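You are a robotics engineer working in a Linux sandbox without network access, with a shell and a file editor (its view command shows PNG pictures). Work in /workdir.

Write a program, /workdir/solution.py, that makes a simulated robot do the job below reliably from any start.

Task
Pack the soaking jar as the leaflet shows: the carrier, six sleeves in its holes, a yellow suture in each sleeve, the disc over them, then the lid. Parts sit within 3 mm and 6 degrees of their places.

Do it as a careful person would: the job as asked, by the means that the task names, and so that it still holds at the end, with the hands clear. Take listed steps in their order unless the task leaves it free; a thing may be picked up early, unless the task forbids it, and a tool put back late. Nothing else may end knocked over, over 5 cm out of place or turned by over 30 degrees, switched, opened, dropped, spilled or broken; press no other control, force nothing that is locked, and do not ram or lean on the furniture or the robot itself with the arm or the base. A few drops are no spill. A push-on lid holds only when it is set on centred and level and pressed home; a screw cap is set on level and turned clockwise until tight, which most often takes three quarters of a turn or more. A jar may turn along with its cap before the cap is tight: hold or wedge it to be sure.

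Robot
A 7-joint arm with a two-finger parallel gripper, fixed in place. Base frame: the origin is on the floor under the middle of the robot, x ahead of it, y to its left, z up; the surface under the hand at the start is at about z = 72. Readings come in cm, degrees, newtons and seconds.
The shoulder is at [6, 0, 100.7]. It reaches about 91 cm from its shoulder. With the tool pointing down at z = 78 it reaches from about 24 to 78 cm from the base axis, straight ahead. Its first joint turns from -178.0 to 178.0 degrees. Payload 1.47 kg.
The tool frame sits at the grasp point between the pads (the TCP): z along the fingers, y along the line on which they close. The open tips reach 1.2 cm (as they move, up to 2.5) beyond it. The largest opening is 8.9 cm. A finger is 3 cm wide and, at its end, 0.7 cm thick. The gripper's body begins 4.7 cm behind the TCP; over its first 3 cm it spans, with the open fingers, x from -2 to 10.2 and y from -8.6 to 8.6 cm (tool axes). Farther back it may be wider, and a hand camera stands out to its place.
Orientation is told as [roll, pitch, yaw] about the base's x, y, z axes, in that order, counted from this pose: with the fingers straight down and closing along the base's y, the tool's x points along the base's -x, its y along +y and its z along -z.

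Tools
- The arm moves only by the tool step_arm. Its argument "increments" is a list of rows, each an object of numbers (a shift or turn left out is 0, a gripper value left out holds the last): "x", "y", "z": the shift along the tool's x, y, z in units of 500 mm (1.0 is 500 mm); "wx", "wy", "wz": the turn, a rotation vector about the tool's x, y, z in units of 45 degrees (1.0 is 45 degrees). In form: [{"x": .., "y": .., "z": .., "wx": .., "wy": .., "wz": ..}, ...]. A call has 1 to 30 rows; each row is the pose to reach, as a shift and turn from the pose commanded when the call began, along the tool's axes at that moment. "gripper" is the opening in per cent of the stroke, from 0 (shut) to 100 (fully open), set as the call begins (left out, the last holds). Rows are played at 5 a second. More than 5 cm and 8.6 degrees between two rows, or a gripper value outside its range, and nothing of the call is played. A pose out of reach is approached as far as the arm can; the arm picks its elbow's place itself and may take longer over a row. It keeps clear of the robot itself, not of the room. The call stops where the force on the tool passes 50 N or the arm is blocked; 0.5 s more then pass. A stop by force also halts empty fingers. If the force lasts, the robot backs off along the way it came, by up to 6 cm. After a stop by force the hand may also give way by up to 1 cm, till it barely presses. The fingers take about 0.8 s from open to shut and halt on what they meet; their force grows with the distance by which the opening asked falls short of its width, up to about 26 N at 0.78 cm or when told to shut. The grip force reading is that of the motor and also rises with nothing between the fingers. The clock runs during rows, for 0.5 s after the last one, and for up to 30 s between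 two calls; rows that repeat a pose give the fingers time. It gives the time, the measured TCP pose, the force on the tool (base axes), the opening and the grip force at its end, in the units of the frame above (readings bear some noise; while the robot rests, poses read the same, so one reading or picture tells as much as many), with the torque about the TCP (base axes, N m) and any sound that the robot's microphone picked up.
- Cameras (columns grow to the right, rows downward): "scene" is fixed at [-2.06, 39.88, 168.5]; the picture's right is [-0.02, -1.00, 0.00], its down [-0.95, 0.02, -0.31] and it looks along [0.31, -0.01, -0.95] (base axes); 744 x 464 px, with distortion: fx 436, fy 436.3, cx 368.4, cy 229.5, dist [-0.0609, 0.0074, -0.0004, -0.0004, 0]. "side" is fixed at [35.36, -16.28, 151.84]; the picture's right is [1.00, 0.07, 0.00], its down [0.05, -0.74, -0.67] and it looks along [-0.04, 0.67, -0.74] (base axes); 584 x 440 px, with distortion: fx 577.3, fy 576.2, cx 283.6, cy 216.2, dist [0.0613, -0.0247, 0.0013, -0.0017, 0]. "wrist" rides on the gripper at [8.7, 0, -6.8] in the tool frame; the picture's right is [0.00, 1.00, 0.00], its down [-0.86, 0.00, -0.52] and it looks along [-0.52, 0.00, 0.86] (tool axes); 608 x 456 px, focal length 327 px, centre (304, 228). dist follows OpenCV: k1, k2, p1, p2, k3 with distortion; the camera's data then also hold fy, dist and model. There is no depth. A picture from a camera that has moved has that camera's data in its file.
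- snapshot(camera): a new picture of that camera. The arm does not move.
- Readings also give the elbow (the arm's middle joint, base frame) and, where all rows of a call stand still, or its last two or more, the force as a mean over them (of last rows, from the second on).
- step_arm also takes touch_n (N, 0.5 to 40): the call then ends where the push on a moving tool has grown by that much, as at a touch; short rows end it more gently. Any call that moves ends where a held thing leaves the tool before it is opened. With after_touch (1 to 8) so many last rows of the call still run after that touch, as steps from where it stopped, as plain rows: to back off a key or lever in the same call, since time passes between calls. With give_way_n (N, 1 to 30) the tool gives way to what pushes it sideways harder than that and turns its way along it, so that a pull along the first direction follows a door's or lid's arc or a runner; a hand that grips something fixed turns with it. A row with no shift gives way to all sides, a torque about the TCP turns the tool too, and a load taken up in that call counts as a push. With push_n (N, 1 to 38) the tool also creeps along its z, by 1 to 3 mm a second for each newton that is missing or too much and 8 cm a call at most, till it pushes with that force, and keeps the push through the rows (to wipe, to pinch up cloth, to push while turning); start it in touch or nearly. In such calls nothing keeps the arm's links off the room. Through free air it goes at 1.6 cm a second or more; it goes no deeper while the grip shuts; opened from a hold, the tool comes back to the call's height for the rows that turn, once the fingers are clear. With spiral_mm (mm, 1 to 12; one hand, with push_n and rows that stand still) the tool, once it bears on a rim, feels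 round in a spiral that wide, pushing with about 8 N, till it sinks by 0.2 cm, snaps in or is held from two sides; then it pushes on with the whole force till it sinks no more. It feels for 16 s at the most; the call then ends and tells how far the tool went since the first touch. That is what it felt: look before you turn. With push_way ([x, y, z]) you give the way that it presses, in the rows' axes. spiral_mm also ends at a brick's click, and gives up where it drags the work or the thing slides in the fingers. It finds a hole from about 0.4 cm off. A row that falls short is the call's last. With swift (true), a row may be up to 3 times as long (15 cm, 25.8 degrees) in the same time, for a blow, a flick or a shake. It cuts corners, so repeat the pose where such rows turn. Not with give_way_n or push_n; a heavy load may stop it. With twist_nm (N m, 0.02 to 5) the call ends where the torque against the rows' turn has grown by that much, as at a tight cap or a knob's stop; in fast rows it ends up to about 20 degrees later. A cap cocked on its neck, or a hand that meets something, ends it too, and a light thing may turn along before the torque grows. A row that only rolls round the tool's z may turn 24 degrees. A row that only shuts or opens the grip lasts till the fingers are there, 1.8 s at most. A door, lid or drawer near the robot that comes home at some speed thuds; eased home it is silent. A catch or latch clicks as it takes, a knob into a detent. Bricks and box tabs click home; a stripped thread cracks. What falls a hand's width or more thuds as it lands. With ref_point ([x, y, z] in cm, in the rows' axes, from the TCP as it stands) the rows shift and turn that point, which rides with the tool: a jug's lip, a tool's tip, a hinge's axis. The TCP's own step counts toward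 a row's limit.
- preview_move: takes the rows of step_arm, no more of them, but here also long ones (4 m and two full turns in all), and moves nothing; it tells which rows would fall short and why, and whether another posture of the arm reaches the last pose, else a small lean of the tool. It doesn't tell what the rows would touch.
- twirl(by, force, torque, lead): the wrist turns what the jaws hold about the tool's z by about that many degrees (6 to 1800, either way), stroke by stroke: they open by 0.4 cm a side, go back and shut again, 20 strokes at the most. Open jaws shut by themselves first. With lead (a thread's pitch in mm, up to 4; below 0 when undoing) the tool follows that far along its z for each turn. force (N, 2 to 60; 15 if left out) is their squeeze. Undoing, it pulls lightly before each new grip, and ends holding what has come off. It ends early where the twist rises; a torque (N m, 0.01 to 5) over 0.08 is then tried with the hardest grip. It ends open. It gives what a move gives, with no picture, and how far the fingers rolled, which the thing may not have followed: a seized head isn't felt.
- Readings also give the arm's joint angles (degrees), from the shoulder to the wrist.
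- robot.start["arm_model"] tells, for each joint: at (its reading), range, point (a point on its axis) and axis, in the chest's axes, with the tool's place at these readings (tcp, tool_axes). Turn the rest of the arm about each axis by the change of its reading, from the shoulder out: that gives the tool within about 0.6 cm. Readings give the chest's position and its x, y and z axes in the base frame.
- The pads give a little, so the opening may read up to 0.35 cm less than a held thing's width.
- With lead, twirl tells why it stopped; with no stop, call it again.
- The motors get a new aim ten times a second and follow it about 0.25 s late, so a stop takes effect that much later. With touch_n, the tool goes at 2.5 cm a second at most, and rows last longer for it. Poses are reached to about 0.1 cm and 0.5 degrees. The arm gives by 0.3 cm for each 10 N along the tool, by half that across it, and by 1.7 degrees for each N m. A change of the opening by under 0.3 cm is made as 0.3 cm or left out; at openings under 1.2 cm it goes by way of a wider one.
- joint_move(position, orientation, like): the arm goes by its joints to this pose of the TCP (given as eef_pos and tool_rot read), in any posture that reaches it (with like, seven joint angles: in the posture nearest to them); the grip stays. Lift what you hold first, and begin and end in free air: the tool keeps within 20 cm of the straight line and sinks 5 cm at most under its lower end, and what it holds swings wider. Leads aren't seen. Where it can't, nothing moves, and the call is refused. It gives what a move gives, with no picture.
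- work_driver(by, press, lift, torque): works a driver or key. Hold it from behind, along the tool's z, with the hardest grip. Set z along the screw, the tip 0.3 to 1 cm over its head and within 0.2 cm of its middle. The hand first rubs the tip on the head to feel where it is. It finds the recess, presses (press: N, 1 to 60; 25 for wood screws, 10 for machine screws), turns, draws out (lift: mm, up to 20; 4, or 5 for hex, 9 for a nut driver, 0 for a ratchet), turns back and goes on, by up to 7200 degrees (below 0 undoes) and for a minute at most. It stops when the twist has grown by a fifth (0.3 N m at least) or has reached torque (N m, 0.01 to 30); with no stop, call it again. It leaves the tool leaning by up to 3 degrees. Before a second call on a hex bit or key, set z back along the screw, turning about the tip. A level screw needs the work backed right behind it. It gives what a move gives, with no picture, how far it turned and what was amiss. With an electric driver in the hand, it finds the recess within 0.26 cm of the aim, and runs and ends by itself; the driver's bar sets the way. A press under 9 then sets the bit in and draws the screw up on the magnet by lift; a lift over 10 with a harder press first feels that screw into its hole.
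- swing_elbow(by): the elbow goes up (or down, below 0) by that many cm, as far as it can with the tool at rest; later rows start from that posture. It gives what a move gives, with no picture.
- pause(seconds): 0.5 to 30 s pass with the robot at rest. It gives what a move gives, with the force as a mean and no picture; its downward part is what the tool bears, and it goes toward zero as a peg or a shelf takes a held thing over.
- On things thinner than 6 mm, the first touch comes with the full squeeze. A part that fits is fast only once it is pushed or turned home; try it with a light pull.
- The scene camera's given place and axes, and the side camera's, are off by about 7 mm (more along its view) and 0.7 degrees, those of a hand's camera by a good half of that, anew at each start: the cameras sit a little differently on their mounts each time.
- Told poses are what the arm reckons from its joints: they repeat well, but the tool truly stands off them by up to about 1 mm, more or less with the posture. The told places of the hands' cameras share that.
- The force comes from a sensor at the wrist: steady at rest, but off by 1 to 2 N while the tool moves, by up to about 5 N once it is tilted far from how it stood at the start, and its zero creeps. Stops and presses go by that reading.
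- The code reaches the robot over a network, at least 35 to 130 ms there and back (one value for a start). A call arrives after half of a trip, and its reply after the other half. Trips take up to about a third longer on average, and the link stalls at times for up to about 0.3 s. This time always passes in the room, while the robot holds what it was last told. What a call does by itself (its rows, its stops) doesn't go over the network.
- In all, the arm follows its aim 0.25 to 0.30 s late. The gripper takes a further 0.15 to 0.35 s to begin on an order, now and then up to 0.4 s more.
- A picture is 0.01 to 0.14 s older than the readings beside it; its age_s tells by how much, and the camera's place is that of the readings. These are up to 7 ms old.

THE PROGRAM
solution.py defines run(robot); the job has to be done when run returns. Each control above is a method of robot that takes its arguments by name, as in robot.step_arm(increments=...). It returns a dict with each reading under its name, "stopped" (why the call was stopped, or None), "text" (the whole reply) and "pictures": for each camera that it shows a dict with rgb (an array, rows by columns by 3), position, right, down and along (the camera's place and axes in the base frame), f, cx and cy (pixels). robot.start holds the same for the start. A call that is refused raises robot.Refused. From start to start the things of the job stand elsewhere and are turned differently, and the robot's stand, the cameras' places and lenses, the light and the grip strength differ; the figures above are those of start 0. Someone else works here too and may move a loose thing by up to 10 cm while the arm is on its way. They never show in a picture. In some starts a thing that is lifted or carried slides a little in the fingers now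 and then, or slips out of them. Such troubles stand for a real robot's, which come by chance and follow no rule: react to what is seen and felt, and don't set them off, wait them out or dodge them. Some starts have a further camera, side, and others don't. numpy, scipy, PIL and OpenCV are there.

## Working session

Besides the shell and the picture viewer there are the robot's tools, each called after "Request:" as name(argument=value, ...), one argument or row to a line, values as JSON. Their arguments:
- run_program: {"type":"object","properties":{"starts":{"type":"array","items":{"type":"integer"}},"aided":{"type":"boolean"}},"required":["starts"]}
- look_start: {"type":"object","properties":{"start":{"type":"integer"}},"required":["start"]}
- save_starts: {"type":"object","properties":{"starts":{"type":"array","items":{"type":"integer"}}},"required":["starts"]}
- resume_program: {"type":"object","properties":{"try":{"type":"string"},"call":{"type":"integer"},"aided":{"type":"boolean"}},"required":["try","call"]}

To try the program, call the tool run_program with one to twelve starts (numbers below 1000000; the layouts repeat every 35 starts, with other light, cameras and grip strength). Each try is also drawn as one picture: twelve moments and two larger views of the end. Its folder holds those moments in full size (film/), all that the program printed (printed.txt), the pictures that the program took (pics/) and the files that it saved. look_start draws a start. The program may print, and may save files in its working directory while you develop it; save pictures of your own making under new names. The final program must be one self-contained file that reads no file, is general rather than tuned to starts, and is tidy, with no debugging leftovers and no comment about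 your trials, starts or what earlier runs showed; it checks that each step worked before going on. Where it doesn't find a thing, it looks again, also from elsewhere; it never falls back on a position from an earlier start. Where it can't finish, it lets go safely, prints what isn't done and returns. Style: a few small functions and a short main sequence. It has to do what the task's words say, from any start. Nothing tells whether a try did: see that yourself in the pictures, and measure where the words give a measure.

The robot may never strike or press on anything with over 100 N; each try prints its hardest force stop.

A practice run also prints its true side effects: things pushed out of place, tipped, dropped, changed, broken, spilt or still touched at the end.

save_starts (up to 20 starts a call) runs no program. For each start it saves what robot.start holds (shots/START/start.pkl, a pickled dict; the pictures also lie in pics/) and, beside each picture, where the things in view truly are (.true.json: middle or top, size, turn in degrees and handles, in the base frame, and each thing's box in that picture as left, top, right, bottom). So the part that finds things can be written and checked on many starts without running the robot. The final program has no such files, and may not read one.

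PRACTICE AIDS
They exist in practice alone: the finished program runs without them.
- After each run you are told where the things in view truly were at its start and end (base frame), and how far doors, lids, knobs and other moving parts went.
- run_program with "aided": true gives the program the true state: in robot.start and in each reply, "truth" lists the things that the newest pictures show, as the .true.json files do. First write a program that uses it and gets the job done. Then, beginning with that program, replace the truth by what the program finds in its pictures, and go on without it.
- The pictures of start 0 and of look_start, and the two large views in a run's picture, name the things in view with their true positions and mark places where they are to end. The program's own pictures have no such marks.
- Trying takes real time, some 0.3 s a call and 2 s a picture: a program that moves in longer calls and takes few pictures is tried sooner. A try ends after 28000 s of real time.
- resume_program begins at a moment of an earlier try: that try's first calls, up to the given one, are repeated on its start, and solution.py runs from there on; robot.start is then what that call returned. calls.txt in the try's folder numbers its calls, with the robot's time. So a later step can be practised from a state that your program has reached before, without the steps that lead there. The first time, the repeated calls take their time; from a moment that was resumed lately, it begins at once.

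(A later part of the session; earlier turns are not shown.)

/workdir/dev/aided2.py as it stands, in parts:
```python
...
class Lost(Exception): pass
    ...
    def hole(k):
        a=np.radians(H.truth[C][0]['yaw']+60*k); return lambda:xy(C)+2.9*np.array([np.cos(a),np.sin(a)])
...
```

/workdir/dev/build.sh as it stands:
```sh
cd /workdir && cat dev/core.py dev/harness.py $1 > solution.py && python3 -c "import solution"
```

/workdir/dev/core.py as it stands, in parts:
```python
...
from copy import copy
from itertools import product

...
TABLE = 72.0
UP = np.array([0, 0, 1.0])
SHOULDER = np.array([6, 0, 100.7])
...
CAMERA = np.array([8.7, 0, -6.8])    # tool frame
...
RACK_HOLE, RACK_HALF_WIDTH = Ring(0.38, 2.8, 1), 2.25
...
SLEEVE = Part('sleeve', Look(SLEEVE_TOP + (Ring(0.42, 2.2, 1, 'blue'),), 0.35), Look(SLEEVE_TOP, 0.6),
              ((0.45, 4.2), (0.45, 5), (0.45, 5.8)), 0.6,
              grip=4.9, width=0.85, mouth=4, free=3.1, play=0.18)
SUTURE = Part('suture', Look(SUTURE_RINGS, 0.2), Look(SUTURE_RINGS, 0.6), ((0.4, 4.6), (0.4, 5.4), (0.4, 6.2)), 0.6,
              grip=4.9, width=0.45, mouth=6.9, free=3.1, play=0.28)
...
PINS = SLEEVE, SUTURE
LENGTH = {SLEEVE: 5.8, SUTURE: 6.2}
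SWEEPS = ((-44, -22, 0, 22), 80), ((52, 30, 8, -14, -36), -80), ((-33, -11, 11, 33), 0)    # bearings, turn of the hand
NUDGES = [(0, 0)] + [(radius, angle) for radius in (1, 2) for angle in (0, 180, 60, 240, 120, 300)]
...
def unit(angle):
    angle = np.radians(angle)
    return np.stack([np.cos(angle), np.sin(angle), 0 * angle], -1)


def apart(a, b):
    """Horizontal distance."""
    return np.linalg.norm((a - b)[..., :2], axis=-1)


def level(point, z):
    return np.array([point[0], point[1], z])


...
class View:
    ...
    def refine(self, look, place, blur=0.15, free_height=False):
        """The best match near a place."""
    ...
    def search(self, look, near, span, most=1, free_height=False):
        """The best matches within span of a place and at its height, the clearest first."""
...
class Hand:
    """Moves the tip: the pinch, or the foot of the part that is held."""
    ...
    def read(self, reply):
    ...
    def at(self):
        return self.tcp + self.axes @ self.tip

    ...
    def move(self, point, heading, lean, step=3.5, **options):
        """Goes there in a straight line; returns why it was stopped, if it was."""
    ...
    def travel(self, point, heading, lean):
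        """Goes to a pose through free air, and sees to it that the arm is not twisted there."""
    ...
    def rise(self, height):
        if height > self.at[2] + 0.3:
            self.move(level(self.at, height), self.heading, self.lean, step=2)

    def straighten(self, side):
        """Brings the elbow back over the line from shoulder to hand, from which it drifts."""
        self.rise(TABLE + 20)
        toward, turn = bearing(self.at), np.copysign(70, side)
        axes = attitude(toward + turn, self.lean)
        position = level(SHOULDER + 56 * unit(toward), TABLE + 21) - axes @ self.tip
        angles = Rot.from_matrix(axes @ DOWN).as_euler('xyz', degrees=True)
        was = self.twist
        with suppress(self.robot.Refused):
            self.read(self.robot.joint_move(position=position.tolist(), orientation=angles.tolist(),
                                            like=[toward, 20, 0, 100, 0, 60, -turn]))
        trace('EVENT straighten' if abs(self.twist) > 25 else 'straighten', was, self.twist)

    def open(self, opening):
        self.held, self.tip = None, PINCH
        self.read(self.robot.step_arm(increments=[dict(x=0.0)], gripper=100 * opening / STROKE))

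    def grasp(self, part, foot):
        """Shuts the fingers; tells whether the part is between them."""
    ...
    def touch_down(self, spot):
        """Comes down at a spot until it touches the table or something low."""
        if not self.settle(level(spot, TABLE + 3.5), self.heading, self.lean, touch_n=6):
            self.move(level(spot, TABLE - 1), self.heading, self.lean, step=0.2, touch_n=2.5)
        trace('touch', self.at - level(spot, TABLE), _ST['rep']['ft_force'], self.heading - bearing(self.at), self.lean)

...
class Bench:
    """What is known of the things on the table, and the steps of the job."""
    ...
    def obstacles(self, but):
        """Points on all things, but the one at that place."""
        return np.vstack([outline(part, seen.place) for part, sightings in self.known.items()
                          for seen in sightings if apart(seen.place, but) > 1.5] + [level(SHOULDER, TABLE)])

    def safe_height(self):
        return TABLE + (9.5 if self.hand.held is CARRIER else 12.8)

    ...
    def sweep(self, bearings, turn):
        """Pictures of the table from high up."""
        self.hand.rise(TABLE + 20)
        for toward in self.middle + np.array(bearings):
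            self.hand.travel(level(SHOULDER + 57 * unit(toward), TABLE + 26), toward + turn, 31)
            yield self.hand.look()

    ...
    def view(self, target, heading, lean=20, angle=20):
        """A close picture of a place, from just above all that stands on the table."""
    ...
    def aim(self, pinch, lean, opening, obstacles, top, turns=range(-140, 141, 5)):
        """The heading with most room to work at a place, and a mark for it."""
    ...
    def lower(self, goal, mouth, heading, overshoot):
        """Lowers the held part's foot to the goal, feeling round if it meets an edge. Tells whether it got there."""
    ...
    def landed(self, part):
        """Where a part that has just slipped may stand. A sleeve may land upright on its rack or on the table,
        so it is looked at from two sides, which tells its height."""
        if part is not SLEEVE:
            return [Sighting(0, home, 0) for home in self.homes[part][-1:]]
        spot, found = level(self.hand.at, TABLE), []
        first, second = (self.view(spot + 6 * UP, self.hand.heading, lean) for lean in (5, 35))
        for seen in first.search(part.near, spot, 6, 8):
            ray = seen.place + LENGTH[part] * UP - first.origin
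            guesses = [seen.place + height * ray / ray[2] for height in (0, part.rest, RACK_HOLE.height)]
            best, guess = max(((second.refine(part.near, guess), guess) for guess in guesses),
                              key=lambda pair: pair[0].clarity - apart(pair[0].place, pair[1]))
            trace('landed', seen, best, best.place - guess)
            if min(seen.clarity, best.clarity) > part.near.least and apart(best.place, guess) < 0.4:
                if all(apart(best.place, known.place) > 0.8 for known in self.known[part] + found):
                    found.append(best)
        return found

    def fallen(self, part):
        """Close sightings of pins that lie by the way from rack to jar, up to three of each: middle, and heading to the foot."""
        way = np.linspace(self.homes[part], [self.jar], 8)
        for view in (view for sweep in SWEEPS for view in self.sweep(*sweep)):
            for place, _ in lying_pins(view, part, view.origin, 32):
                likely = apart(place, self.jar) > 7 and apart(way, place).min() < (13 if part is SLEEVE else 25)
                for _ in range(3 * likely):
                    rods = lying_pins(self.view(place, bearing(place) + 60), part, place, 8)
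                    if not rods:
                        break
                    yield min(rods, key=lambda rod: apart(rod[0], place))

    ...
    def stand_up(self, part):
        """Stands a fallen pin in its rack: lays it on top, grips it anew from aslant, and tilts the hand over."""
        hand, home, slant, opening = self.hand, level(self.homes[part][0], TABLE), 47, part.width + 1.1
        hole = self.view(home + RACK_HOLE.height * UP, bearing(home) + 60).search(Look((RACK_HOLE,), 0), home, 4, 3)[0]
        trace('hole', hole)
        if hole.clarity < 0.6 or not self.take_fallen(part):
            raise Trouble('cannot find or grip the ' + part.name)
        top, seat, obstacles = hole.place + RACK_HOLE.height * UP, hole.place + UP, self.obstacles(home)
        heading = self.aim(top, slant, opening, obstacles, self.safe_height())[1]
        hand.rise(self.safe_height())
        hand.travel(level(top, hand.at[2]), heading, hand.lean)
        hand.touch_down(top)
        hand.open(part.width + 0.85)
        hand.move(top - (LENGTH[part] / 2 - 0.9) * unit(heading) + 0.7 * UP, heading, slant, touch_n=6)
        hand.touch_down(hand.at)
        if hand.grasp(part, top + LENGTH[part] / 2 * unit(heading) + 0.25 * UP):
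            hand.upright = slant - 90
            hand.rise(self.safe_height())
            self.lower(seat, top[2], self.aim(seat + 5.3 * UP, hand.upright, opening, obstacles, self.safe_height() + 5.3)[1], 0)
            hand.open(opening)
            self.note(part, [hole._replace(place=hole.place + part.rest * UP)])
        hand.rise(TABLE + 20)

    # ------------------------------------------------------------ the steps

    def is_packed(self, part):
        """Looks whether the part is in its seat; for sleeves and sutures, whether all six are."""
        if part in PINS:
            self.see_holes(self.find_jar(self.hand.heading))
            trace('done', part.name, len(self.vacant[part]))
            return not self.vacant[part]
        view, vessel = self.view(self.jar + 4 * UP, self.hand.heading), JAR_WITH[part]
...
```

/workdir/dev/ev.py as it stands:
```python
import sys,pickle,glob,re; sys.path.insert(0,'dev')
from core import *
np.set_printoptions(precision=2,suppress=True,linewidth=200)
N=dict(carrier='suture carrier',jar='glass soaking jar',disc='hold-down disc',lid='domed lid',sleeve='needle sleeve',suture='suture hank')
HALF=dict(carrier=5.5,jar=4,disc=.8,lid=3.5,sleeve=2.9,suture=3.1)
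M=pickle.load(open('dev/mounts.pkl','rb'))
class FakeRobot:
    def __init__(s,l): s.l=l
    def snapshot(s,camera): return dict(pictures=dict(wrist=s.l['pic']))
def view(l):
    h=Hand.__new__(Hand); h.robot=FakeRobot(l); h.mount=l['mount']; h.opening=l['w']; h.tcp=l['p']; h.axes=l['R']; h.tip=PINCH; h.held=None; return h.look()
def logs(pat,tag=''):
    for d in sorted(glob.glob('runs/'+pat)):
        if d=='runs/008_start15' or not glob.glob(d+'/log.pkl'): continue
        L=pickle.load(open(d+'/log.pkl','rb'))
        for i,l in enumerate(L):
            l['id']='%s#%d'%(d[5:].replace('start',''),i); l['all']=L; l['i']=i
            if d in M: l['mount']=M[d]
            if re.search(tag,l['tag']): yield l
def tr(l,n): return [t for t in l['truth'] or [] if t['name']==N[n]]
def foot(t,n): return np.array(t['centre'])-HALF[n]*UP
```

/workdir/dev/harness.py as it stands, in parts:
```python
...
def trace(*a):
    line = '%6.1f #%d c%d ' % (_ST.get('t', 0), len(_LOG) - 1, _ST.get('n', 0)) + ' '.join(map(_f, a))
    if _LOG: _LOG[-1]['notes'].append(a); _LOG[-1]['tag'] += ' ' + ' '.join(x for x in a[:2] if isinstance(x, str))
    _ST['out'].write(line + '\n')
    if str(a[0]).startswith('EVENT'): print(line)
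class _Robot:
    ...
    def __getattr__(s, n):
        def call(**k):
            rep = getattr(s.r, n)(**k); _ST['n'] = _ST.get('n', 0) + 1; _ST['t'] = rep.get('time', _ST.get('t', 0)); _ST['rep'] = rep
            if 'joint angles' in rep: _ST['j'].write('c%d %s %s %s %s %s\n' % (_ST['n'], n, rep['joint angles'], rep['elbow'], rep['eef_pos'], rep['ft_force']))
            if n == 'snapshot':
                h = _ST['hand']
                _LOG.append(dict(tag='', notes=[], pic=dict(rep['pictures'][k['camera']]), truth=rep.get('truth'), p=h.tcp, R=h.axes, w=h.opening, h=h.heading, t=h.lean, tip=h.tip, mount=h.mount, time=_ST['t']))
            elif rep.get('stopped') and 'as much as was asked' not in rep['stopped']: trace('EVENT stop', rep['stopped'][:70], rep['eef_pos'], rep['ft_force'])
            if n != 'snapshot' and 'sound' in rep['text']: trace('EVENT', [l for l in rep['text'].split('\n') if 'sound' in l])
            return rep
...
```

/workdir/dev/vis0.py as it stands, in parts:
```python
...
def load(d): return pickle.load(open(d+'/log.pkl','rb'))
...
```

View /workdir/dev/m.png

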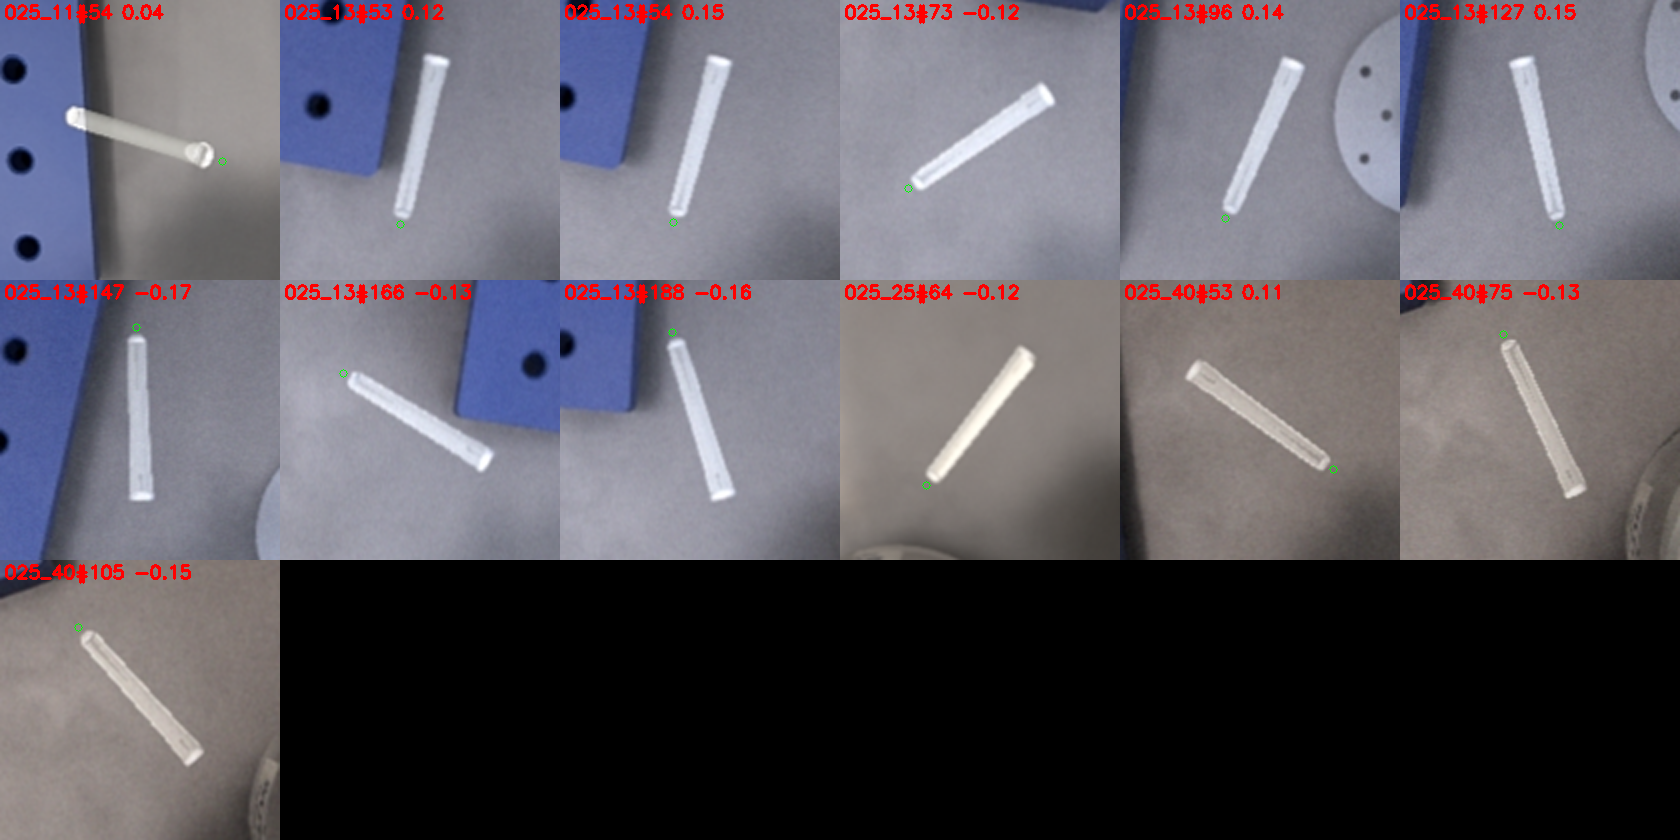

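```bash
cd /workdir && tail -14 runs/025_start40/out.txt | cut -c1-170; tail -18 runs/025_start40/joints.txt | cut -c1-150; tail -16 runs/025_start40/calls.txt; python3 - <<'E'
import pickle
d=pickle.load(open('/workdir/shots/0/start.pkl','rb')); print([j['range'] for j in d['arm_model']['joints']] if 'joints' in d['arm_model'] else d['arm_model'])
E
```

```text
 885.3 #109 c455 landed <0.00 [18.27 51.14 72.  ] 1.9> <-0.01 [18.32 51.14 72.  ] 0.4> [ 0.05 -0.01  0.  ]
 885.3 #109 c455 landed <-0.02 [10.1  61.41 72.  ] 0.6> <-0.04 [10.13 61.46 72.6 ] 1.6> [-0.02  0.12  0.  ]
 885.3 #109 c455 landed <-0.03 [10.   58.72 72.  ] -0.1> <0.05 [10.62 58.91 74.8 ] 0.6> [0.35 0.09 0.  ]
 889.7 #110 c457 jar <0.98 [32.48 57.95 72.6 ] 2.7> [-0. -0.  0.] [0.98 0.75 0.57 0.65 0.46]
 889.7 #110 c457 done sleeve 1
 903.2 #114 c466 survey sleeve [0.43]
 903.2 #114 c466 plan [  0.23 111.88  42.  ]
 910.5 #115 c468 take sleeve <0.56 [12.86 55.75 72.6 ] -0.5> [-1.08  0.11  0.  ]
 910.5 #115 c468 EVENT not there sleeve <0.56 [12.86 55.75 72.6 ] -0.5>
 916.4 #115 c470 EVENT travel False -13.40 [13.99  0.8  -1.92]
 916.4 #115 c470 straighten -13.40 -13.40
 917.2 #115 c471 EVENT travel False -13.50 [14.02  0.79 -1.95]
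 917.2 #115 c471 straighten -13.50 -13.50
 918.1 #115 c472 EVENT travel False -13.50 [14.02  0.79 -1.94]
c447 step_arm [44.1, 29.2, 41.0, 122.9, 95.5, 5.6, -131.9] [16.4, 14.8, 124.4] [12.87, 55.38, 79.97] [0.7, 2.1, -2.0]
c448 step_arm [43.5, 21.3, 40.8, 126.7, 81.4, 9.4, -114.2] [13.98, 12.4, 126.59] [12.86, 55.37, 84.01] [1.1, 1.6, -1.8]
c449 step_arm [42.7, 20.6, 40.7, 127.5, 81.6, 10.3, -114.7] [14.01, 12.01, 126.69] [13.36, 54.9, 84.02] [0.9, 1.7, -1.8]
c450 step_arm [42.7, 20.6, 40.7, 127.5, 81.6, 10.3, -114.7] [14.01, 12.01, 126.69] [13.36, 54.9, 84.02] [0.7, 1.7, -1.6]
c451 step_arm [43.0, 14.3, 39.4, 129.2, 73.9, 14.2, -104.2] [11.89, 10.11, 128.1] [13.36, 54.89, 87.35] [0.9, 1.5, -2.0]
c452 step_arm [65.7, 15.5, 15.0, 115.4, -1.4, 45.6, -32.7] [10.0, 12.09, 127.6] [14.44, 52.41, 87.32] [0.7, 0.7, -0.8]
c454 step_arm [51.0, 1.7, 23.6, 139.4, 63.4, 23.1, -95.9] [7.9, 5.69, 129.8] [16.53, 47.82, 87.46] [1.0, 1.7, -1.8]
c456 step_arm [47.6, 23.9, 10.0, 105.7, 20.0, 41.6, -71.7] [16.52, 12.9, 125.4] [34.92, 52.52, 87.4] [1.1, 0.9, -1.0]
c458 step_arm [47.0, 18.6, 10.1, 100.9, 18.0, 51.2, -68.0] [15.01, 10.97, 126.79] [34.87, 52.61, 94.7] [0.8, 1.3, -1.4]
c459 step_arm [20.5, 17.3, -5.6, 92.5, 33.8, 74.8, -103.0] [19.01, 4.3, 127.09] [56.32, 26.21, 100.83] [1.3, 1.4, -1.7]
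c461 step_arm [32.8, 17.6, 6.1, 92.7, 30.5, 72.7, -101.2] [17.31, 8.0, 127.09] [43.01, 43.39, 100.63] [0.8, 1.0, -1.2]
c463 step_arm [47.3, 17.9, 14.8, 92.9, 28.1, 72.1, -99.8] [14.4, 11.1, 126.99] [24.0, 53.96, 100.64] [0.5, 0.8, -1.3]
c465 step_arm [59.7, 19.4, 26.5, 92.5, 24.0, 71.1, -97.1] [11.09, 13.42, 126.81] [2.5, 56.9, 100.75] [0.3, 0.4, -0.7]
c467 step_arm [57.9, 6.6, 18.6, 131.5, 20.7, 27.1, -52.9] [9.01, 7.89, 129.19] [16.09, 50.16, 87.45] [0.7, 1.0, -1.1]
c469 step_arm [56.7, -0.9, 18.4, 126.8, 19.1, 39.1, -49.8] [7.09, 4.71, 130.11] [16.1, 50.19, 94.73] [1.1, 0.9, -1.7]
c470 step_arm [130.8, -4.1, -13.4, 124.6, -31.0, 45.6, 70.1] [4.9, 3.1, 130.3] [-11.82, 48.0, 98.76] [0.9, 1.6, -1.7]
c471 step_arm [130.8, -4.1, -13.5, 124.7, -30.9, 45.5, 70.0] [5.01, 3.08, 130.3] [-11.79, 47.99, 98.73] [1.3, 1.9, -1.6]
c472 step_arm [130.8, -4.1, -13.5, 124.7, -30.9, 45.5, 70.0] [5.01, 3.08, 130.3] [-11.79, 47.99, 98.74] [1.3, 1.7, -1.9]
457 889.8 s snapshot
458 892.6 s step_arm
459 895.6 s step_arm
460 895.6 s snapshot
461 898.1 s step_arm
462 898.3 s snapshot
463 900.7 s step_arm
464 900.8 s snapshot
465 903.2 s step_arm
466 903.2 s snapshot
467 910.5 s step_arm
468 910.6 s snapshot
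469 912.5 s step_arm
470 916.4 s step_arm
471 917.2 s step_arm
472 918.1 s step_arm
{'at': [60.63, -2.97, 0.47, 101.74, 0.01, 81.25, -118.88], 'range': [[-175.0, 175.0], [-116.0, 118.0], [-175.0, 175.0], [-3.0, 181.0], [-175.0, 175.0], [-95.0, 178.0], [-175.0, 175.0]], 'point': [[6.0, 0.0, 0.0], [6.0, 0.0, 0.0], [5.25, -1.33, 29.26], [7.79, 3.27, 29.53], [24.72, 33.94, 31.97], [24.72, 33.94, 31.97], [28.39, 40.59, 22.27]], 'axis': [[0.0, 0.0, 1.0], [-0.8715, 0.4904, 0.0], [-0.0254, -0.0452, 0.9987], [-0.8755, 0.4832, -0.0004], [0.4776, 0.8652, -0.1524], [-0.8755, 0.4833, -0.0002], [0.0, -0.0003, -1.0]], 'slides': [False, False, False, False, False, False, False], 'tcp': [28.39, 40.58, 7.29], 'tool_axes': [[-1.0, 0.0003, 0.0], [0.0003, 1.0, -0.0003], [0.0, -0.0003, -1.0]]}
```

```bash
cd /workdir && python3 - <<'E'
s=open('dev/core.py').read()
def rep(old,new):
    global s
    assert s.count(old)==1,old
    s=s.replace(old,new)
old=s[s.index("        spot, found = level(self.hand.at, TABLE), []"):s.index("    def fallen(self, part):")]
rep(old,'''        spot, matches, found = level(self.hand.at, TABLE), [], []
        views = [self.view(spot + 6 * UP, self.hand.heading, lean) for lean in (5, 35)]
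        for (first, second), height in product(permutations(views), (0, part.rest, RACK_HOLE.height)):
            for seen in first.search(part.near, spot + height * UP, 6, 5):
                again = second.refine(part.near, seen.place)
                matches.append(seen._replace(clarity=seen.clarity + again.clarity - 3 * apart(seen.place, again.place)))
        for seen in sorted(matches, key=lambda seen: -seen.clarity):
            if seen.clarity > 0.85 and all(apart(seen.place, known.place) > 1 for known in self.known[part] + found):
                found.append(seen)
        trace('landed', *found)
        return found

''')
rep("from itertools import product","from itertools import permutations, product")
rep("""            self.hand.travel(level(SHOULDER + 57 * unit(toward), TABLE + 26), toward + turn, 31)
""","""            with suppress(Trouble):
                self.hand.travel(level(SHOULDER + 57 * unit(toward), TABLE + 26), toward + turn, 31)
""")
old=s[s.index("        top, seat, obstacles = hole.place"):s.index("    # ------------------------------------------------------------ the steps")]
rep(old,'''        top, seat, obstacles = hole.place + RACK_HOLE.height * UP, hole.place + UP, self.obstacles(home)
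        sideways = [side * turn for side in (1, -1) for turn in range(55, 141, 5)]
        heading = self.aim(top, slant, opening, obstacles, self.safe_height(), sideways)[1]
        hand.rise(self.safe_height())
        hand.travel(level(top, hand.at[2]), heading, hand.lean)
        hand.touch_down(top)
        hand.open(part.width + 0.85)
        hand.move(top - (LENGTH[part] / 2 - 0.9) * unit(heading) + 0.7 * UP, heading, slant, touch_n=6)
        hand.touch_down(hand.at)
        if hand.grasp(part, top + LENGTH[part] / 2 * unit(heading) + 0.25 * UP):
            hand.upright = hand.lean - 90
            hand.rise(self.safe_height())
            heading = self.aim(seat + 5.3 * UP, hand.upright, opening, obstacles, self.safe_height() + 5.3, sideways)[1]
            self.lower(seat, top[2], heading, 0)
            hand.open(opening)
        self.homes[part].append(hole.place + part.rest * UP)
        self.known[part] = self.landed(part)

''')
rep("LENGTH = {SLEEVE: 5.8, SUTURE: 6.2}\n","")
s=s.replace("LENGTH[part] / 2","half")
rep("""        sideways = [""","""        half = part.body[-1][1] / 2
        sideways = [""")
rep("""        with suppress(self.robot.Refused):
            self.read(self.robot.joint_move(position=position.tolist(), orientation=angles.tolist(),
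                                            like=[toward, 20, 0, 100, 0, 60, -turn]))
""","""        with suppress(self.robot.Refused):
            self.read(self.robot.joint_move(position=position.tolist(), orientation=angles.tolist(),
                                            like=[toward, 20, 0, 100, 0, 60, -turn]))
""")
open('dev/core.py','w').write(s)
h=open('dev/harness.py').read()
h=h.replace("            rep = getattr(s.r, n)(**k); _ST","            try: rep = getattr(s.r, n)(**k)\n            except s.Refused as e: trace('refused', n, str(e)[:150], str(e)[150:300], k.get('position')); raise\n            _ST")
h=h.replace("    if str(a[0]).startswith('EVENT'): print(line)","    if str(a[0]).startswith('EVENT') and not any(w in a[0] for w in ('straighten', 'blocked', 'centre')) and not (a[0] == 'EVENT travel' and a[1]): print(line)")
open('dev/harness.py','w').write(h)
E
grep -h "aim\|touch" runs/02[01]*/out.txt | awk '$4=="touch"' | awk '{print $(NF-1), $NF}' | awk '$2>30' | tr '\n' ';'
cat > dev/t31.py <<'E'
import sys; sys.path.insert(0,'dev')
from ev import *
import core,time; core.trace=lambda *a:0
for l in logs('025*','landed'):
    prev=l['all'][l['i']-1]; vs=iter([view(prev),view(l)])
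    b=Bench.__new__(Bench); b.known={SLEEVE:[]}; b.hand=Hand.__new__(Hand); b.hand.heading=0
    v=view(l); d=l['R']@[-np.sin(np.radians(20)),0,np.cos(np.radians(20))]; o=l['p']+l['R']@CAMERA; b.hand.tcp=o+d*(78-o[2])/d[2]; b.hand.axes=np.eye(3); b.hand.tip=np.zeros(3)
    b.view=lambda *a: next(vs); t=time.time(); F=b.landed(SLEEVE)
    T=[np.array(t['centre'])-2.9*UP for t in tr(l,'sleeve') if t['tilt']<20 and apart(np.array(t['centre']),b.hand.tcp)<8]
    print(l['id'],'%.1fs'%(time.time()-t),[(round(float(f.clarity),2),f.place) for f in F],'TRUE',T)
E
python3 dev/t31.py
```

```text
0.27 46.90;0.57 46.70;0.38 47.00;-0.01 46.70;0.01 47.00;-0.45 46.90;0.06 46.90;0.01 47.10;0.06 46.50;-0.14 47.10;-0.17 42.00;-0.37 46.50;-0.25 47.10;0.36 46.90;0.09 47.40;0.11 47.00;025_11#25 3.8s [(1.9, array([19.88, 52.57, 72.6 ])), (1.88, array([17.77, 54.7 , 72.6 ])), (1.85, array([21.57, 49.97, 74.8 ]))] TRUE [array([17.8, 54.6, 72.6]), array([19.9, 52.5, 72.6]), array([21.6, 49.9, 74.8])]
025_13#25 4.0s [(0.94, array([ 5.83, 65.06, 74.8 ]))] TRUE []
025_13#77 3.8s [] TRUE []
025_13#100 3.9s [(1.79, array([17.61, 66.21, 72.  ]))] TRUE [array([17.6, 66.3, 72. ])]
025_13#104 3.8s [(1.75, array([16.99, 64.56, 72.  ]))] TRUE [array([25.8, 64.5, 73.1]), array([26.1, 67.4, 73.1]), array([17. , 64.6, 72. ])]
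025_13#108 3.9s [] TRUE []
025_13#170 2.4s [] TRUE []
025_25#25 2.2s [(1.58, array([10.21, 51.54, 72.6 ])), (1.55, array([ 7.37, 52.47, 72.6 ])), (1.11, array([16.07, 49.65, 72.6 ]))] TRUE [array([ 7.4, 52.5, 72.6]), array([10.3, 51.6, 72.6]), array([16. , 49.7, 72.6])]
025_25#68 2.5s [(1.18, array([27.53, 47.91, 72.  ]))] TRUE [array([33.5, 48.7, 73.1]), array([38.1, 46.6, 73.1]), array([27.6, 47.9, 72. ]), array([34.7, 51.3, 73.1]), array([37.6, 51.6, 73.1])]
025_40#25 2.4s [(1.94, array([ 4.56, 60.42, 72.6 ]))] TRUE [array([ 4.6, 60.4, 72.6])]
025_40#57 2.7s [] TRUE []
025_40#79 2.9s [(1.86, array([20.98, 55.81, 72.  ]))] TRUE [array([21. , 55.8, 72. ])]
025_40#83 3.0s [(1.93, array([18.48, 55.28, 72.  ]))] TRUE [array([18.5, 55.3, 72. ])]
025_40#87 3.2s [] TRUE [array([29.6, 57.8, 73.1])]
025_40#109 3.1s [(1.67, array([13.06, 55.65, 74.8 ]))] TRUE [array([13.1, 55.6, 74.8])]
```

```bash
cd /workdir; wc -l dev/core.py; sed -n 1,330p dev/core.py
```

```text
838 dev/core.py
"""Packs the soaking jar: carrier, six sleeves, six sutures, disc, lid.

Everything is found with the wrist camera, by matching the circular edges of the parts.
Lengths are in cm and angles in degrees. The place of a part is the middle of its foot.
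The hand's attitude is a heading (where its camera side points) and a lean (toward that side).
"""
from collections import namedtuple
from contextlib import suppress
from copy import copy
from itertools import permutations, product

import cv2
import numpy as np
from scipy.optimize import least_squares, minimize
from scipy.spatial.transform import Rotation as Rot

TABLE = 72.0
UP = np.array([0, 0, 1.0])
SHOULDER = np.array([6, 0, 100.7])
REACH = 64.9                         # from shoulder to wrist
STROKE = 8.88
DOWN = np.diag([-1, 1, -1])          # the tool's axes where its angles read zero
PINCH = np.array([-1.1, 0, 2.45])    # tool frame: the corner of the pads that takes a part
CAMERA = np.array([8.7, 0, -6.8])    # tool frame

# A circular edge, or six of them on an orbit. Sign: +1 darker inside, -1 brighter inside, 0 either.
Ring = namedtuple('Ring', 'radius height sign channel orbit phase', defaults=('grey', 0, 0))
# The rings that show a thing, the least clarity that counts as a match, and rings that may show as well.
Look = namedtuple('Look', 'rings least hints', defaults=((),))
Sighting = namedtuple('Sighting', 'clarity place yaw')
# far, near, held: its rings from afar, from straight above and in the hand; body: (radius, height) of
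# its outline; grip, width: the height on it where it is taken, and its thickness there; and heights of
# its foot over the table: rest before packing, mouth where it enters its seat, free where it is let go;
# play: the step by which it feels for its seat.
Part = namedtuple('Part', 'name far near body rest held grip width mouth free play', defaults=(None,) * 6)

HOLES = Ring(0.38, 3.25, 1, orbit=2.9)
SLEEVE_FOOT = Ring(0.28, 0.1, -1)
SLEEVE_TOP = Ring(0.46, 5.8, -1), Ring(0.3, 5.8, 1)
SUTURE_RINGS = tuple(Ring(0.22, z, -1, 'yellow') for z in (4.2, 2.8, 5.6))
DISC_PLATE = Ring(3.8, 0.2, 0), Ring(0.19, 0.2, 0, orbit=3.1, phase=30), Ring(0.19, 0.2, 0, orbit=1.9)
RIM_LOOK = Look((Ring(5.28, 7.95, 0), Ring(5.0, 7.95, 0)), 0.3)
JAR_LOOK = Look((Ring(5.25, 0.05, 0), Ring(5.0, 0.6, 0)) + RIM_LOOK.rings, 0.35)
CARRIER_LOOK = Look((Ring(4.67, 3.4, -1), HOLES), 0.45)
LOADED_LOOK = Look(CARRIER_LOOK.rings[:1], 0.5, (Ring(0.34, 11, 0), HOLES, Ring(0.3, 6.3, 1, orbit=2.9), Ring(0.46, 6.3, -1, orbit=2.9)))
DISC_LOOK = Look((Ring(0.42, 1.6, 1), Ring(1.08, 1.55, 0)) + DISC_PLATE, 0.4)
COVERED_LOOK = Look(DISC_PLATE, 0.35, (Ring(1.08, 1.55, 0), Ring(0.34, 3.6, 0)))
RACK_HOLE, RACK_HALF_WIDTH = Ring(0.38, 2.8, 1), 2.25
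LID_LOOK = Look((Ring(1.21, 6.8, 1), Ring(5.5, 1.0, 0), Ring(4.6, 1.85, 0)), 0.55)
STEM = tuple((0.4, z) for z in np.arange(7, 11.1, 0.5))
WALL = (5.3, 3.4), (5.3, 5.4), (5.3, 7.4), (5.0, 7.4)

CARRIER = Part('carrier', CARRIER_LOOK, CARRIER_LOOK, ((4.7, 0), (4.7, 3.4)) + STEM, 0,
               Look(CARRIER_LOOK.rings, 0.2), grip=8.6, width=0.8, mouth=8, free=0.6, play=0.25)
SLEEVE = Part('sleeve', Look(SLEEVE_TOP + (Ring(0.42, 2.2, 1, 'blue'),), 0.35), Look(SLEEVE_TOP, 0.6),
              ((0.45, 4.2), (0.45, 5), (0.45, 5.8)), 0.6,
              grip=4.9, width=0.85, mouth=4, free=3.1, play=0.18)
SUTURE = Part('suture', Look(SUTURE_RINGS, 0.2), Look(SUTURE_RINGS, 0.6), ((0.4, 4.6), (0.4, 5.4), (0.4, 6.2)), 0.6,
              grip=4.9, width=0.45, mouth=6.9, free=3.1, play=0.28)
DISC = Part('disc', DISC_LOOK, DISC_LOOK, ((3.8, 0.2), (1.1, 1.6)), 0,
            Look(DISC_PLATE[:2], 0.2), grip=0.7, width=2.2, mouth=11.6, free=8, play=0.18)
LID = Part('lid', LID_LOOK, LID_LOOK, ((5.5, 1), (4, 3.5), (1.2, 5.5), (1.2, 7)), 0,
           Look(LID_LOOK.rings[1:], 0.2), grip=5.6, width=2.4, mouth=8, free=7.2, play=0.18)
JAR = Part('jar', JAR_LOOK, JAR_LOOK, ((5.3, 4), (5.3, 6), (5.3, 8), (5.0, 8)), 0)
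# The jar once a part is in it, known by that part's rings.
JAR_WITH = {CARRIER: Part('jar', LOADED_LOOK, LOADED_LOOK, WALL + STEM, CARRIER.free),
            DISC: Part('jar', COVERED_LOOK, COVERED_LOOK, ((5.3, 0), (0.4, 3.6)), DISC.free),
            LID: Part('jar', LID_LOOK, LID_LOOK, LID.body, LID.free)}
PARTS = CARRIER, LID, DISC, JAR, SLEEVE, SUTURE
PINS = SLEEVE, SUTURE
SWEEPS = ((-44, -22, 0, 22), 80), ((52, 30, 8, -14, -36), -80), ((-33, -11, 11, 33), 0)    # bearings, turn of the hand
NUDGES = [(0, 0)] + [(radius, angle) for radius in (1, 2) for angle in (0, 180, 60, 240, 120, 300)]


class Trouble(Exception):
    """A step cannot be done."""


class Slipped(Exception):
    """The held part has left the fingers."""


# ---------------------------------------------------------------- geometry

def unit(angle):
    angle = np.radians(angle)
    return np.stack([np.cos(angle), np.sin(angle), 0 * angle], -1)


def apart(a, b):
    """Horizontal distance."""
    return np.linalg.norm((a - b)[..., :2], axis=-1)


def level(point, z):
    return np.array([point[0], point[1], z])


def bearing(point, origin=SHOULDER):
    return np.degrees(np.arctan2(point[1] - origin[1], point[0] - origin[0]))


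def unwind(heading, point):
    """The same heading, within half a turn of the arm's direction at that point."""
    return bearing(point) + (heading - bearing(point) + 180) % 360 - 180


def attitude(heading, lean):
    """The tool's axes as columns."""
    cos, sin = np.cos(np.radians(lean)), np.sin(np.radians(lean))
    x, z = cos * unit(heading) + sin * UP, sin * unit(heading) - cos * UP
    return np.c_[x, np.cross(z, x), z]


def outline(part, place):
    return np.vstack([place + height * UP + radius * unit(np.arange(0, 360, 45 if radius < 1 else 6))
                      for radius, height in part.body])


def posture(pinch, axes):
    """The arm's spare reach, and its ease: it steers badly with a straight wrist or an upright upper arm."""
    x, y, z = (pinch - SHOULDER) @ axes - PINCH
    inward = 1 - 7.6 / np.hypot(x, y)
    wrist = axes @ [x * inward, y * inward, z - 24.7]
    reach = np.linalg.norm(wrist)
    spread, rise = np.degrees(np.arcsin([min(1, reach / REACH), wrist[2] / reach]))
    forearm = attitude(bearing(SHOULDER + wrist), spread + rise - 4)[:, 2]
    bend = np.degrees(np.arccos(np.clip(forearm @ axes[:, 2], -1, 1)))
    return REACH - reach, np.clip(min(bend, 2 * (spread - rise - 7)) / 25, 0, 1)


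def clearance(pinch, axes, opening, obstacles):
    """The least distance from the fingers, palm, camera and wrist to the obstacle points."""
    x, y, z = ((obstacles - pinch) @ axes + PINCH).T
    thickness = 0.7 + 0.45 * np.clip(2.5 - z, 0, 9)
    boxes = np.array([[abs(x) - 1.5, (abs(y) - opening / 2 - thickness) * 0.9, z - 2.5],
                      [abs(x) - 2.7, abs(y) - 6, z + 4.7],
                      [abs(x - 6) - 4.5, abs(y) - 1.7, z + 4.7],
                      [abs(x) - 6, abs(y) - 5, z + 7.5]])
    return (np.linalg.norm(np.maximum(boxes, 0), axis=1) + np.minimum(boxes.max(1), 0)).min()


def viewpoint(target, axes, height, angle):
    """Where the pinch goes, at that height, to see the target at that angle from the tool's z."""
    ray = axes @ [-np.sin(np.radians(angle)), 0, np.cos(np.radians(angle))]
    point = target - axes @ (CAMERA - PINCH)
    return point + ray * (height - point[2]) / ray[2]


# ---------------------------------------------------------------- vision

class View:
    """A picture of the wrist camera in which rings can be matched."""

    def __init__(self, picture, mount):
        self.told = np.array(picture['position']), np.c_[picture['right'], picture['down'], picture['along']]
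        self.focal, self.middle = picture['f'], np.array([picture['cx'], picture['cy']])
        self.remount(mount)
        rgb = cv2.GaussianBlur(picture['rgb'].astype(np.float32), (0, 0), 0.7)
        red, green, blue = cv2.split(rgb * np.float32(110 / np.median(rgb[:len(rgb) // 2], axis=(0, 1))))
        self.channels = dict(grey=(red + green + blue) / 3, blue=np.maximum(blue - (red + green) / 2 - 15, 0),
                             yellow=np.maximum(np.minimum(red, green) - 1.25 * blue - 3, 0))

    def remount(self, mount):
        """Corrects the camera's told pose by a shift and a turn along its own axes."""
        origin, axes = self.told
        self.origin = origin + axes @ mount[:3]
        self.axes = axes @ Rot.from_rotvec(mount[3:], degrees=True).as_matrix()

    def turned(self, turn, pivot):
        """The same picture, had the camera and all it shows been turned about the pivot."""
        view = copy(self)
        view.origin, view.axes = pivot + turn @ (self.origin - pivot), turn @ self.axes
        return view

    def project(self, points):
        local = (points - self.origin) @ self.axes
        return local[..., :2] / local[..., 2:] * self.focal + self.middle

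    def hide(self, points):
        """Leaves out of all matches what lies behind these points' hull."""
        for channel in self.channels.values():
            cv2.fillConvexPoly(channel, cv2.convexHull(self.project(points).astype(np.int32)), np.nan)

    def sample(self, channel, places, offsets):
        """The picture's value at each place plus each offset."""
        a = np.float32((places - self.origin) @ self.axes).T[:, :, None]
        b = np.float32(offsets @ self.axes).T[:, None]
        scale = np.float32(self.focal) / (a[2] + b[2])
        u, v = ((a[i] + b[i]) * scale + np.float32(self.middle[i]) for i in (0, 1))
        return cv2.remap(self.channels[channel], u, v, cv2.INTER_LINEAR, borderValue=np.nan)

    def steps(self, ring, places, yaw, gap, count, skew=0):
        """Brightness steps across a ring (along it, with a skew of 90), in twelve arcs of count probes."""
        turn = (np.arange(12 * count) + 0.5) * 30 / count
        angle = turn * 6 if ring.orbit else turn
        edge = ring.orbit * unit(yaw + ring.phase + turn // 60 * 60) + ring.radius * unit(angle) + ring.height * UP
        outer, inner = (self.sample(ring.channel, places, edge + side * unit(angle + skew)) for side in (gap, -gap))
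        return (outer - inner).reshape(-1, 12, count)

    def strength(self, ring, *probes):
        """Peaks sharply where the ring lies on an edge."""
        arcs = self.steps(ring, *probes).mean(2)
        return np.nan_to_num(np.arcsinh((arcs * ring.sign if ring.sign else abs(arcs)) / 2)).mean(1)

    def clarity(self, ring, *probes):
        """Near 1 where the whole ring shows, however faintly; near 0 on anything else."""
        across, along = self.steps(ring, *probes), self.steps(ring, *probes, 90)
        energy = (across ** 2 + along ** 2).mean(2) + 2
        across, along = across.mean(2), along.mean(2)
        return np.nan_to_num((across * (abs(across) * ring.sign if ring.sign else across) - along ** 2) / energy).mean(1)

    def shows(self, ring, place, yaw=0):
        """The clarity of one ring at one place."""
        return self.clarity(ring, place[None], yaw, 0.8 * self.pixel(place), 8)[0]

    def patch(self, channel, point, *radii):
        """The picture's values on circles round a point."""
        return self.sample(channel, point[None], np.vstack([radius * unit(np.arange(0, 360, 30)) for radius in radii]))[0]

    def pixel(self, place):
        """The width of a pixel at a place."""
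        return np.linalg.norm(place - self.origin) / self.focal

    def refine(self, look, place, blur=0.15, free_height=False):
        """The best match near a place."""
        rings, ray = look.rings + look.hints, (place - self.origin) / (place - self.origin)[2]
        orbits, fine, pose = [ring for ring in rings if ring.orbit], 0.8 * self.pixel(place), np.zeros(4)
        shifted = lambda pose: place + [pose[0], pose[1], 0] + (3 * pose[3] * ray if free_height else 0)
        cost = lambda pose, gap: -sum(self.strength(ring, shifted(pose)[None], 20 * pose[2], gap, 8)[0] for ring in rings)
        for gap in (blur, fine, fine) if orbits else (blur, fine):
            match = lambda yaw: sum(self.clarity(ring, shifted(pose)[None], yaw, gap, 8)[0] for ring in orbits)
            pose[2] = max(np.arange(0, 60, 1.5), key=match) / 20
            simplex = pose + gap * np.eye(5, 4, -1)
            pose = minimize(cost, pose, gap, 'Nelder-Mead', options=dict(initial_simplex=simplex, xatol=0.005, fatol=0.01)).x
        shown = [self.shows(ring, shifted(pose), 20 * pose[2]) for ring in look.rings]
        return Sighting((np.mean(shown) + min(shown)) / 2, shifted(pose), 20 * pose[2])

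    def search(self, look, near, span, most=1, free_height=False):
        """The best matches within span of a place and at its height, the clearest first."""
        pitch = min(0.2, span / 10)
        steps, blur = np.arange(-span, span + 0.01, pitch), 0.8 * max(pitch, self.pixel(near))
        places = near + np.stack(np.broadcast_arrays(steps[:, None], steps, 0), -1).reshape(-1, 3)
        rough = np.zeros(len(places))
        for ring in (ring for ring in look.rings + look.hints if not ring.orbit):
            batches = np.array_split(places, 1 + len(places) // 1000)
            rough += np.concatenate([self.clarity(ring, batch, 0, blur, 3) for batch in batches])
            best = np.argsort(-rough)[:max(1000, len(places) // 8)]
            places, rough = places[best], rough[best]
        found = []
        while len(places) and len(found) < most:
            found.append(self.refine(look, places[0], blur, free_height))
            places = places[apart(places, places[0]) > min(1.5, span / 3)]
        return sorted(found, key=lambda sighting: -sighting.clarity)


def foot_offset(view, foot, heading):
    """How far ahead of its supposed place the foot of a held sleeve shows; 0 if it does not show."""
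    ahead = np.arange(-1.4, 1.4, 0.03)
    places = foot + ahead[:, None] * unit(heading)
    match = np.max([view.clarity(SLEEVE_FOOT, places + aside * unit(heading + 90), 0, 0.05, 4) for aside in (-0.1, 0, 0.1)], 0)
    return ahead[match.argmax()] if match.max() > 0.55 else 0


def lying_pins(view, part, near, span):
    """Bright rods on the table within span of a place: the middle of each, and the heading to its thin foot."""
    steps, rods = np.arange(-span, span, 0.06), []
    table = view.sample(part.near.rings[0].channel, level(near, TABLE + 0.3) + np.outer(steps, unit(0)), np.outer(steps, unit(90)))
    ridges = cv2.morphologyEx(np.nan_to_num(table, nan=255), cv2.MORPH_TOPHAT, np.ones((25, 25)))
    _, labels, stats, _ = cv2.connectedComponentsWithStats(np.uint8(ridges > (10 if part is SUTURE else 20)))
    for label in np.flatnonzero((stats[:, 4] > 800 * part.width) & (stats[:, 4] < 2000)):
        points = near[:2] + steps[np.argwhere(labels == label)]
        axes = np.linalg.svd(points - points.mean(0), full_matrices=False)[2]
        along, across = axes @ points.T
        middle = (along.min() + along.max()) / 2
        if 5 < np.ptp(along) < 7.2 and np.ptp(across) < part.width + 0.45:
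            x, y = axes[0] * np.sign(middle - along.mean())
            rods.append((level([middle, across.mean()] @ axes, TABLE), np.degrees(np.arctan2(y, x))))
            trace('rod', rods[-1], np.ptp(along), np.ptp(across), middle - along.mean(), stats[label, 4])
    return rods


def hole_place(carrier, angle):
    """The carrier's hole that lies nearest to that direction from its middle."""
    return carrier.place + HOLES.orbit * unit(carrier.yaw + 60 * round((angle - carrier.yaw) / 60))


def fit_mount(mount, shots):
    """The camera's error on its mount, from (view, sighting) pairs of the carrier at rest."""
    last = shots[-1][1]
    marks = []
    for view, seen in shots:
        for hole in last.yaw + np.arange(0, 360, 60):
            found = view.refine(Look((HOLES._replace(orbit=0),), 0), hole_place(seen, hole))
            if found.clarity > 0.7:
                marks.append((view, hole, view.project(found.place + HOLES.height * UP)))

    def misses(guess):
        for view, _ in shots:
            view.remount(guess[:6])
        carrier = Sighting(1, level(guess[6:], TABLE + HOLES.height), guess[8])
        return np.r_[np.ravel([view.project(hole_place(carrier, hole)) - pixel for view, hole, pixel in marks]), guess[:6] / 2]

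    fit = least_squares(misses, np.r_[mount, last.place[:2], last.yaw], loss='soft_l1', f_scale=0.5)
    return fit.x[:6], np.median(abs(fit.fun)) if len(marks) > 20 else np.inf


# ---------------------------------------------------------------- the arm

class Hand:
    """Moves the tip: the pinch, or the foot of the part that is held."""

    def __init__(self, robot):
        self.robot, self.mount = robot, np.zeros(6)
        self.held, self.tip = None, PINCH
        self.upright = 0    # the lean at which the held part stands upright
        self.read(robot.start)

    def read(self, reply):
        self.tcp, self.opening = np.array(reply['eef_pos'], float), reply['grip_width']
        self.axes = Rot.from_euler('xyz', reply['tool_rot'], degrees=True).as_matrix() @ DOWN
        self.heading = unwind(np.degrees(np.arctan2(self.axes[1, 0], self.axes[0, 0])), self.tcp)
        self.lean = np.degrees(np.arcsin(self.axes[2, 0]))
        self.twist, stopped = reply['joint angles'][2], reply.get('stopped')
        if self.held and (self.opening < 0.2 or 'left the tool' in (stopped or '')):
            trace('EVENT slip', self.held.name, self.at)
            self.held, self.tip = None, PINCH
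            raise Slipped
        return stopped
```

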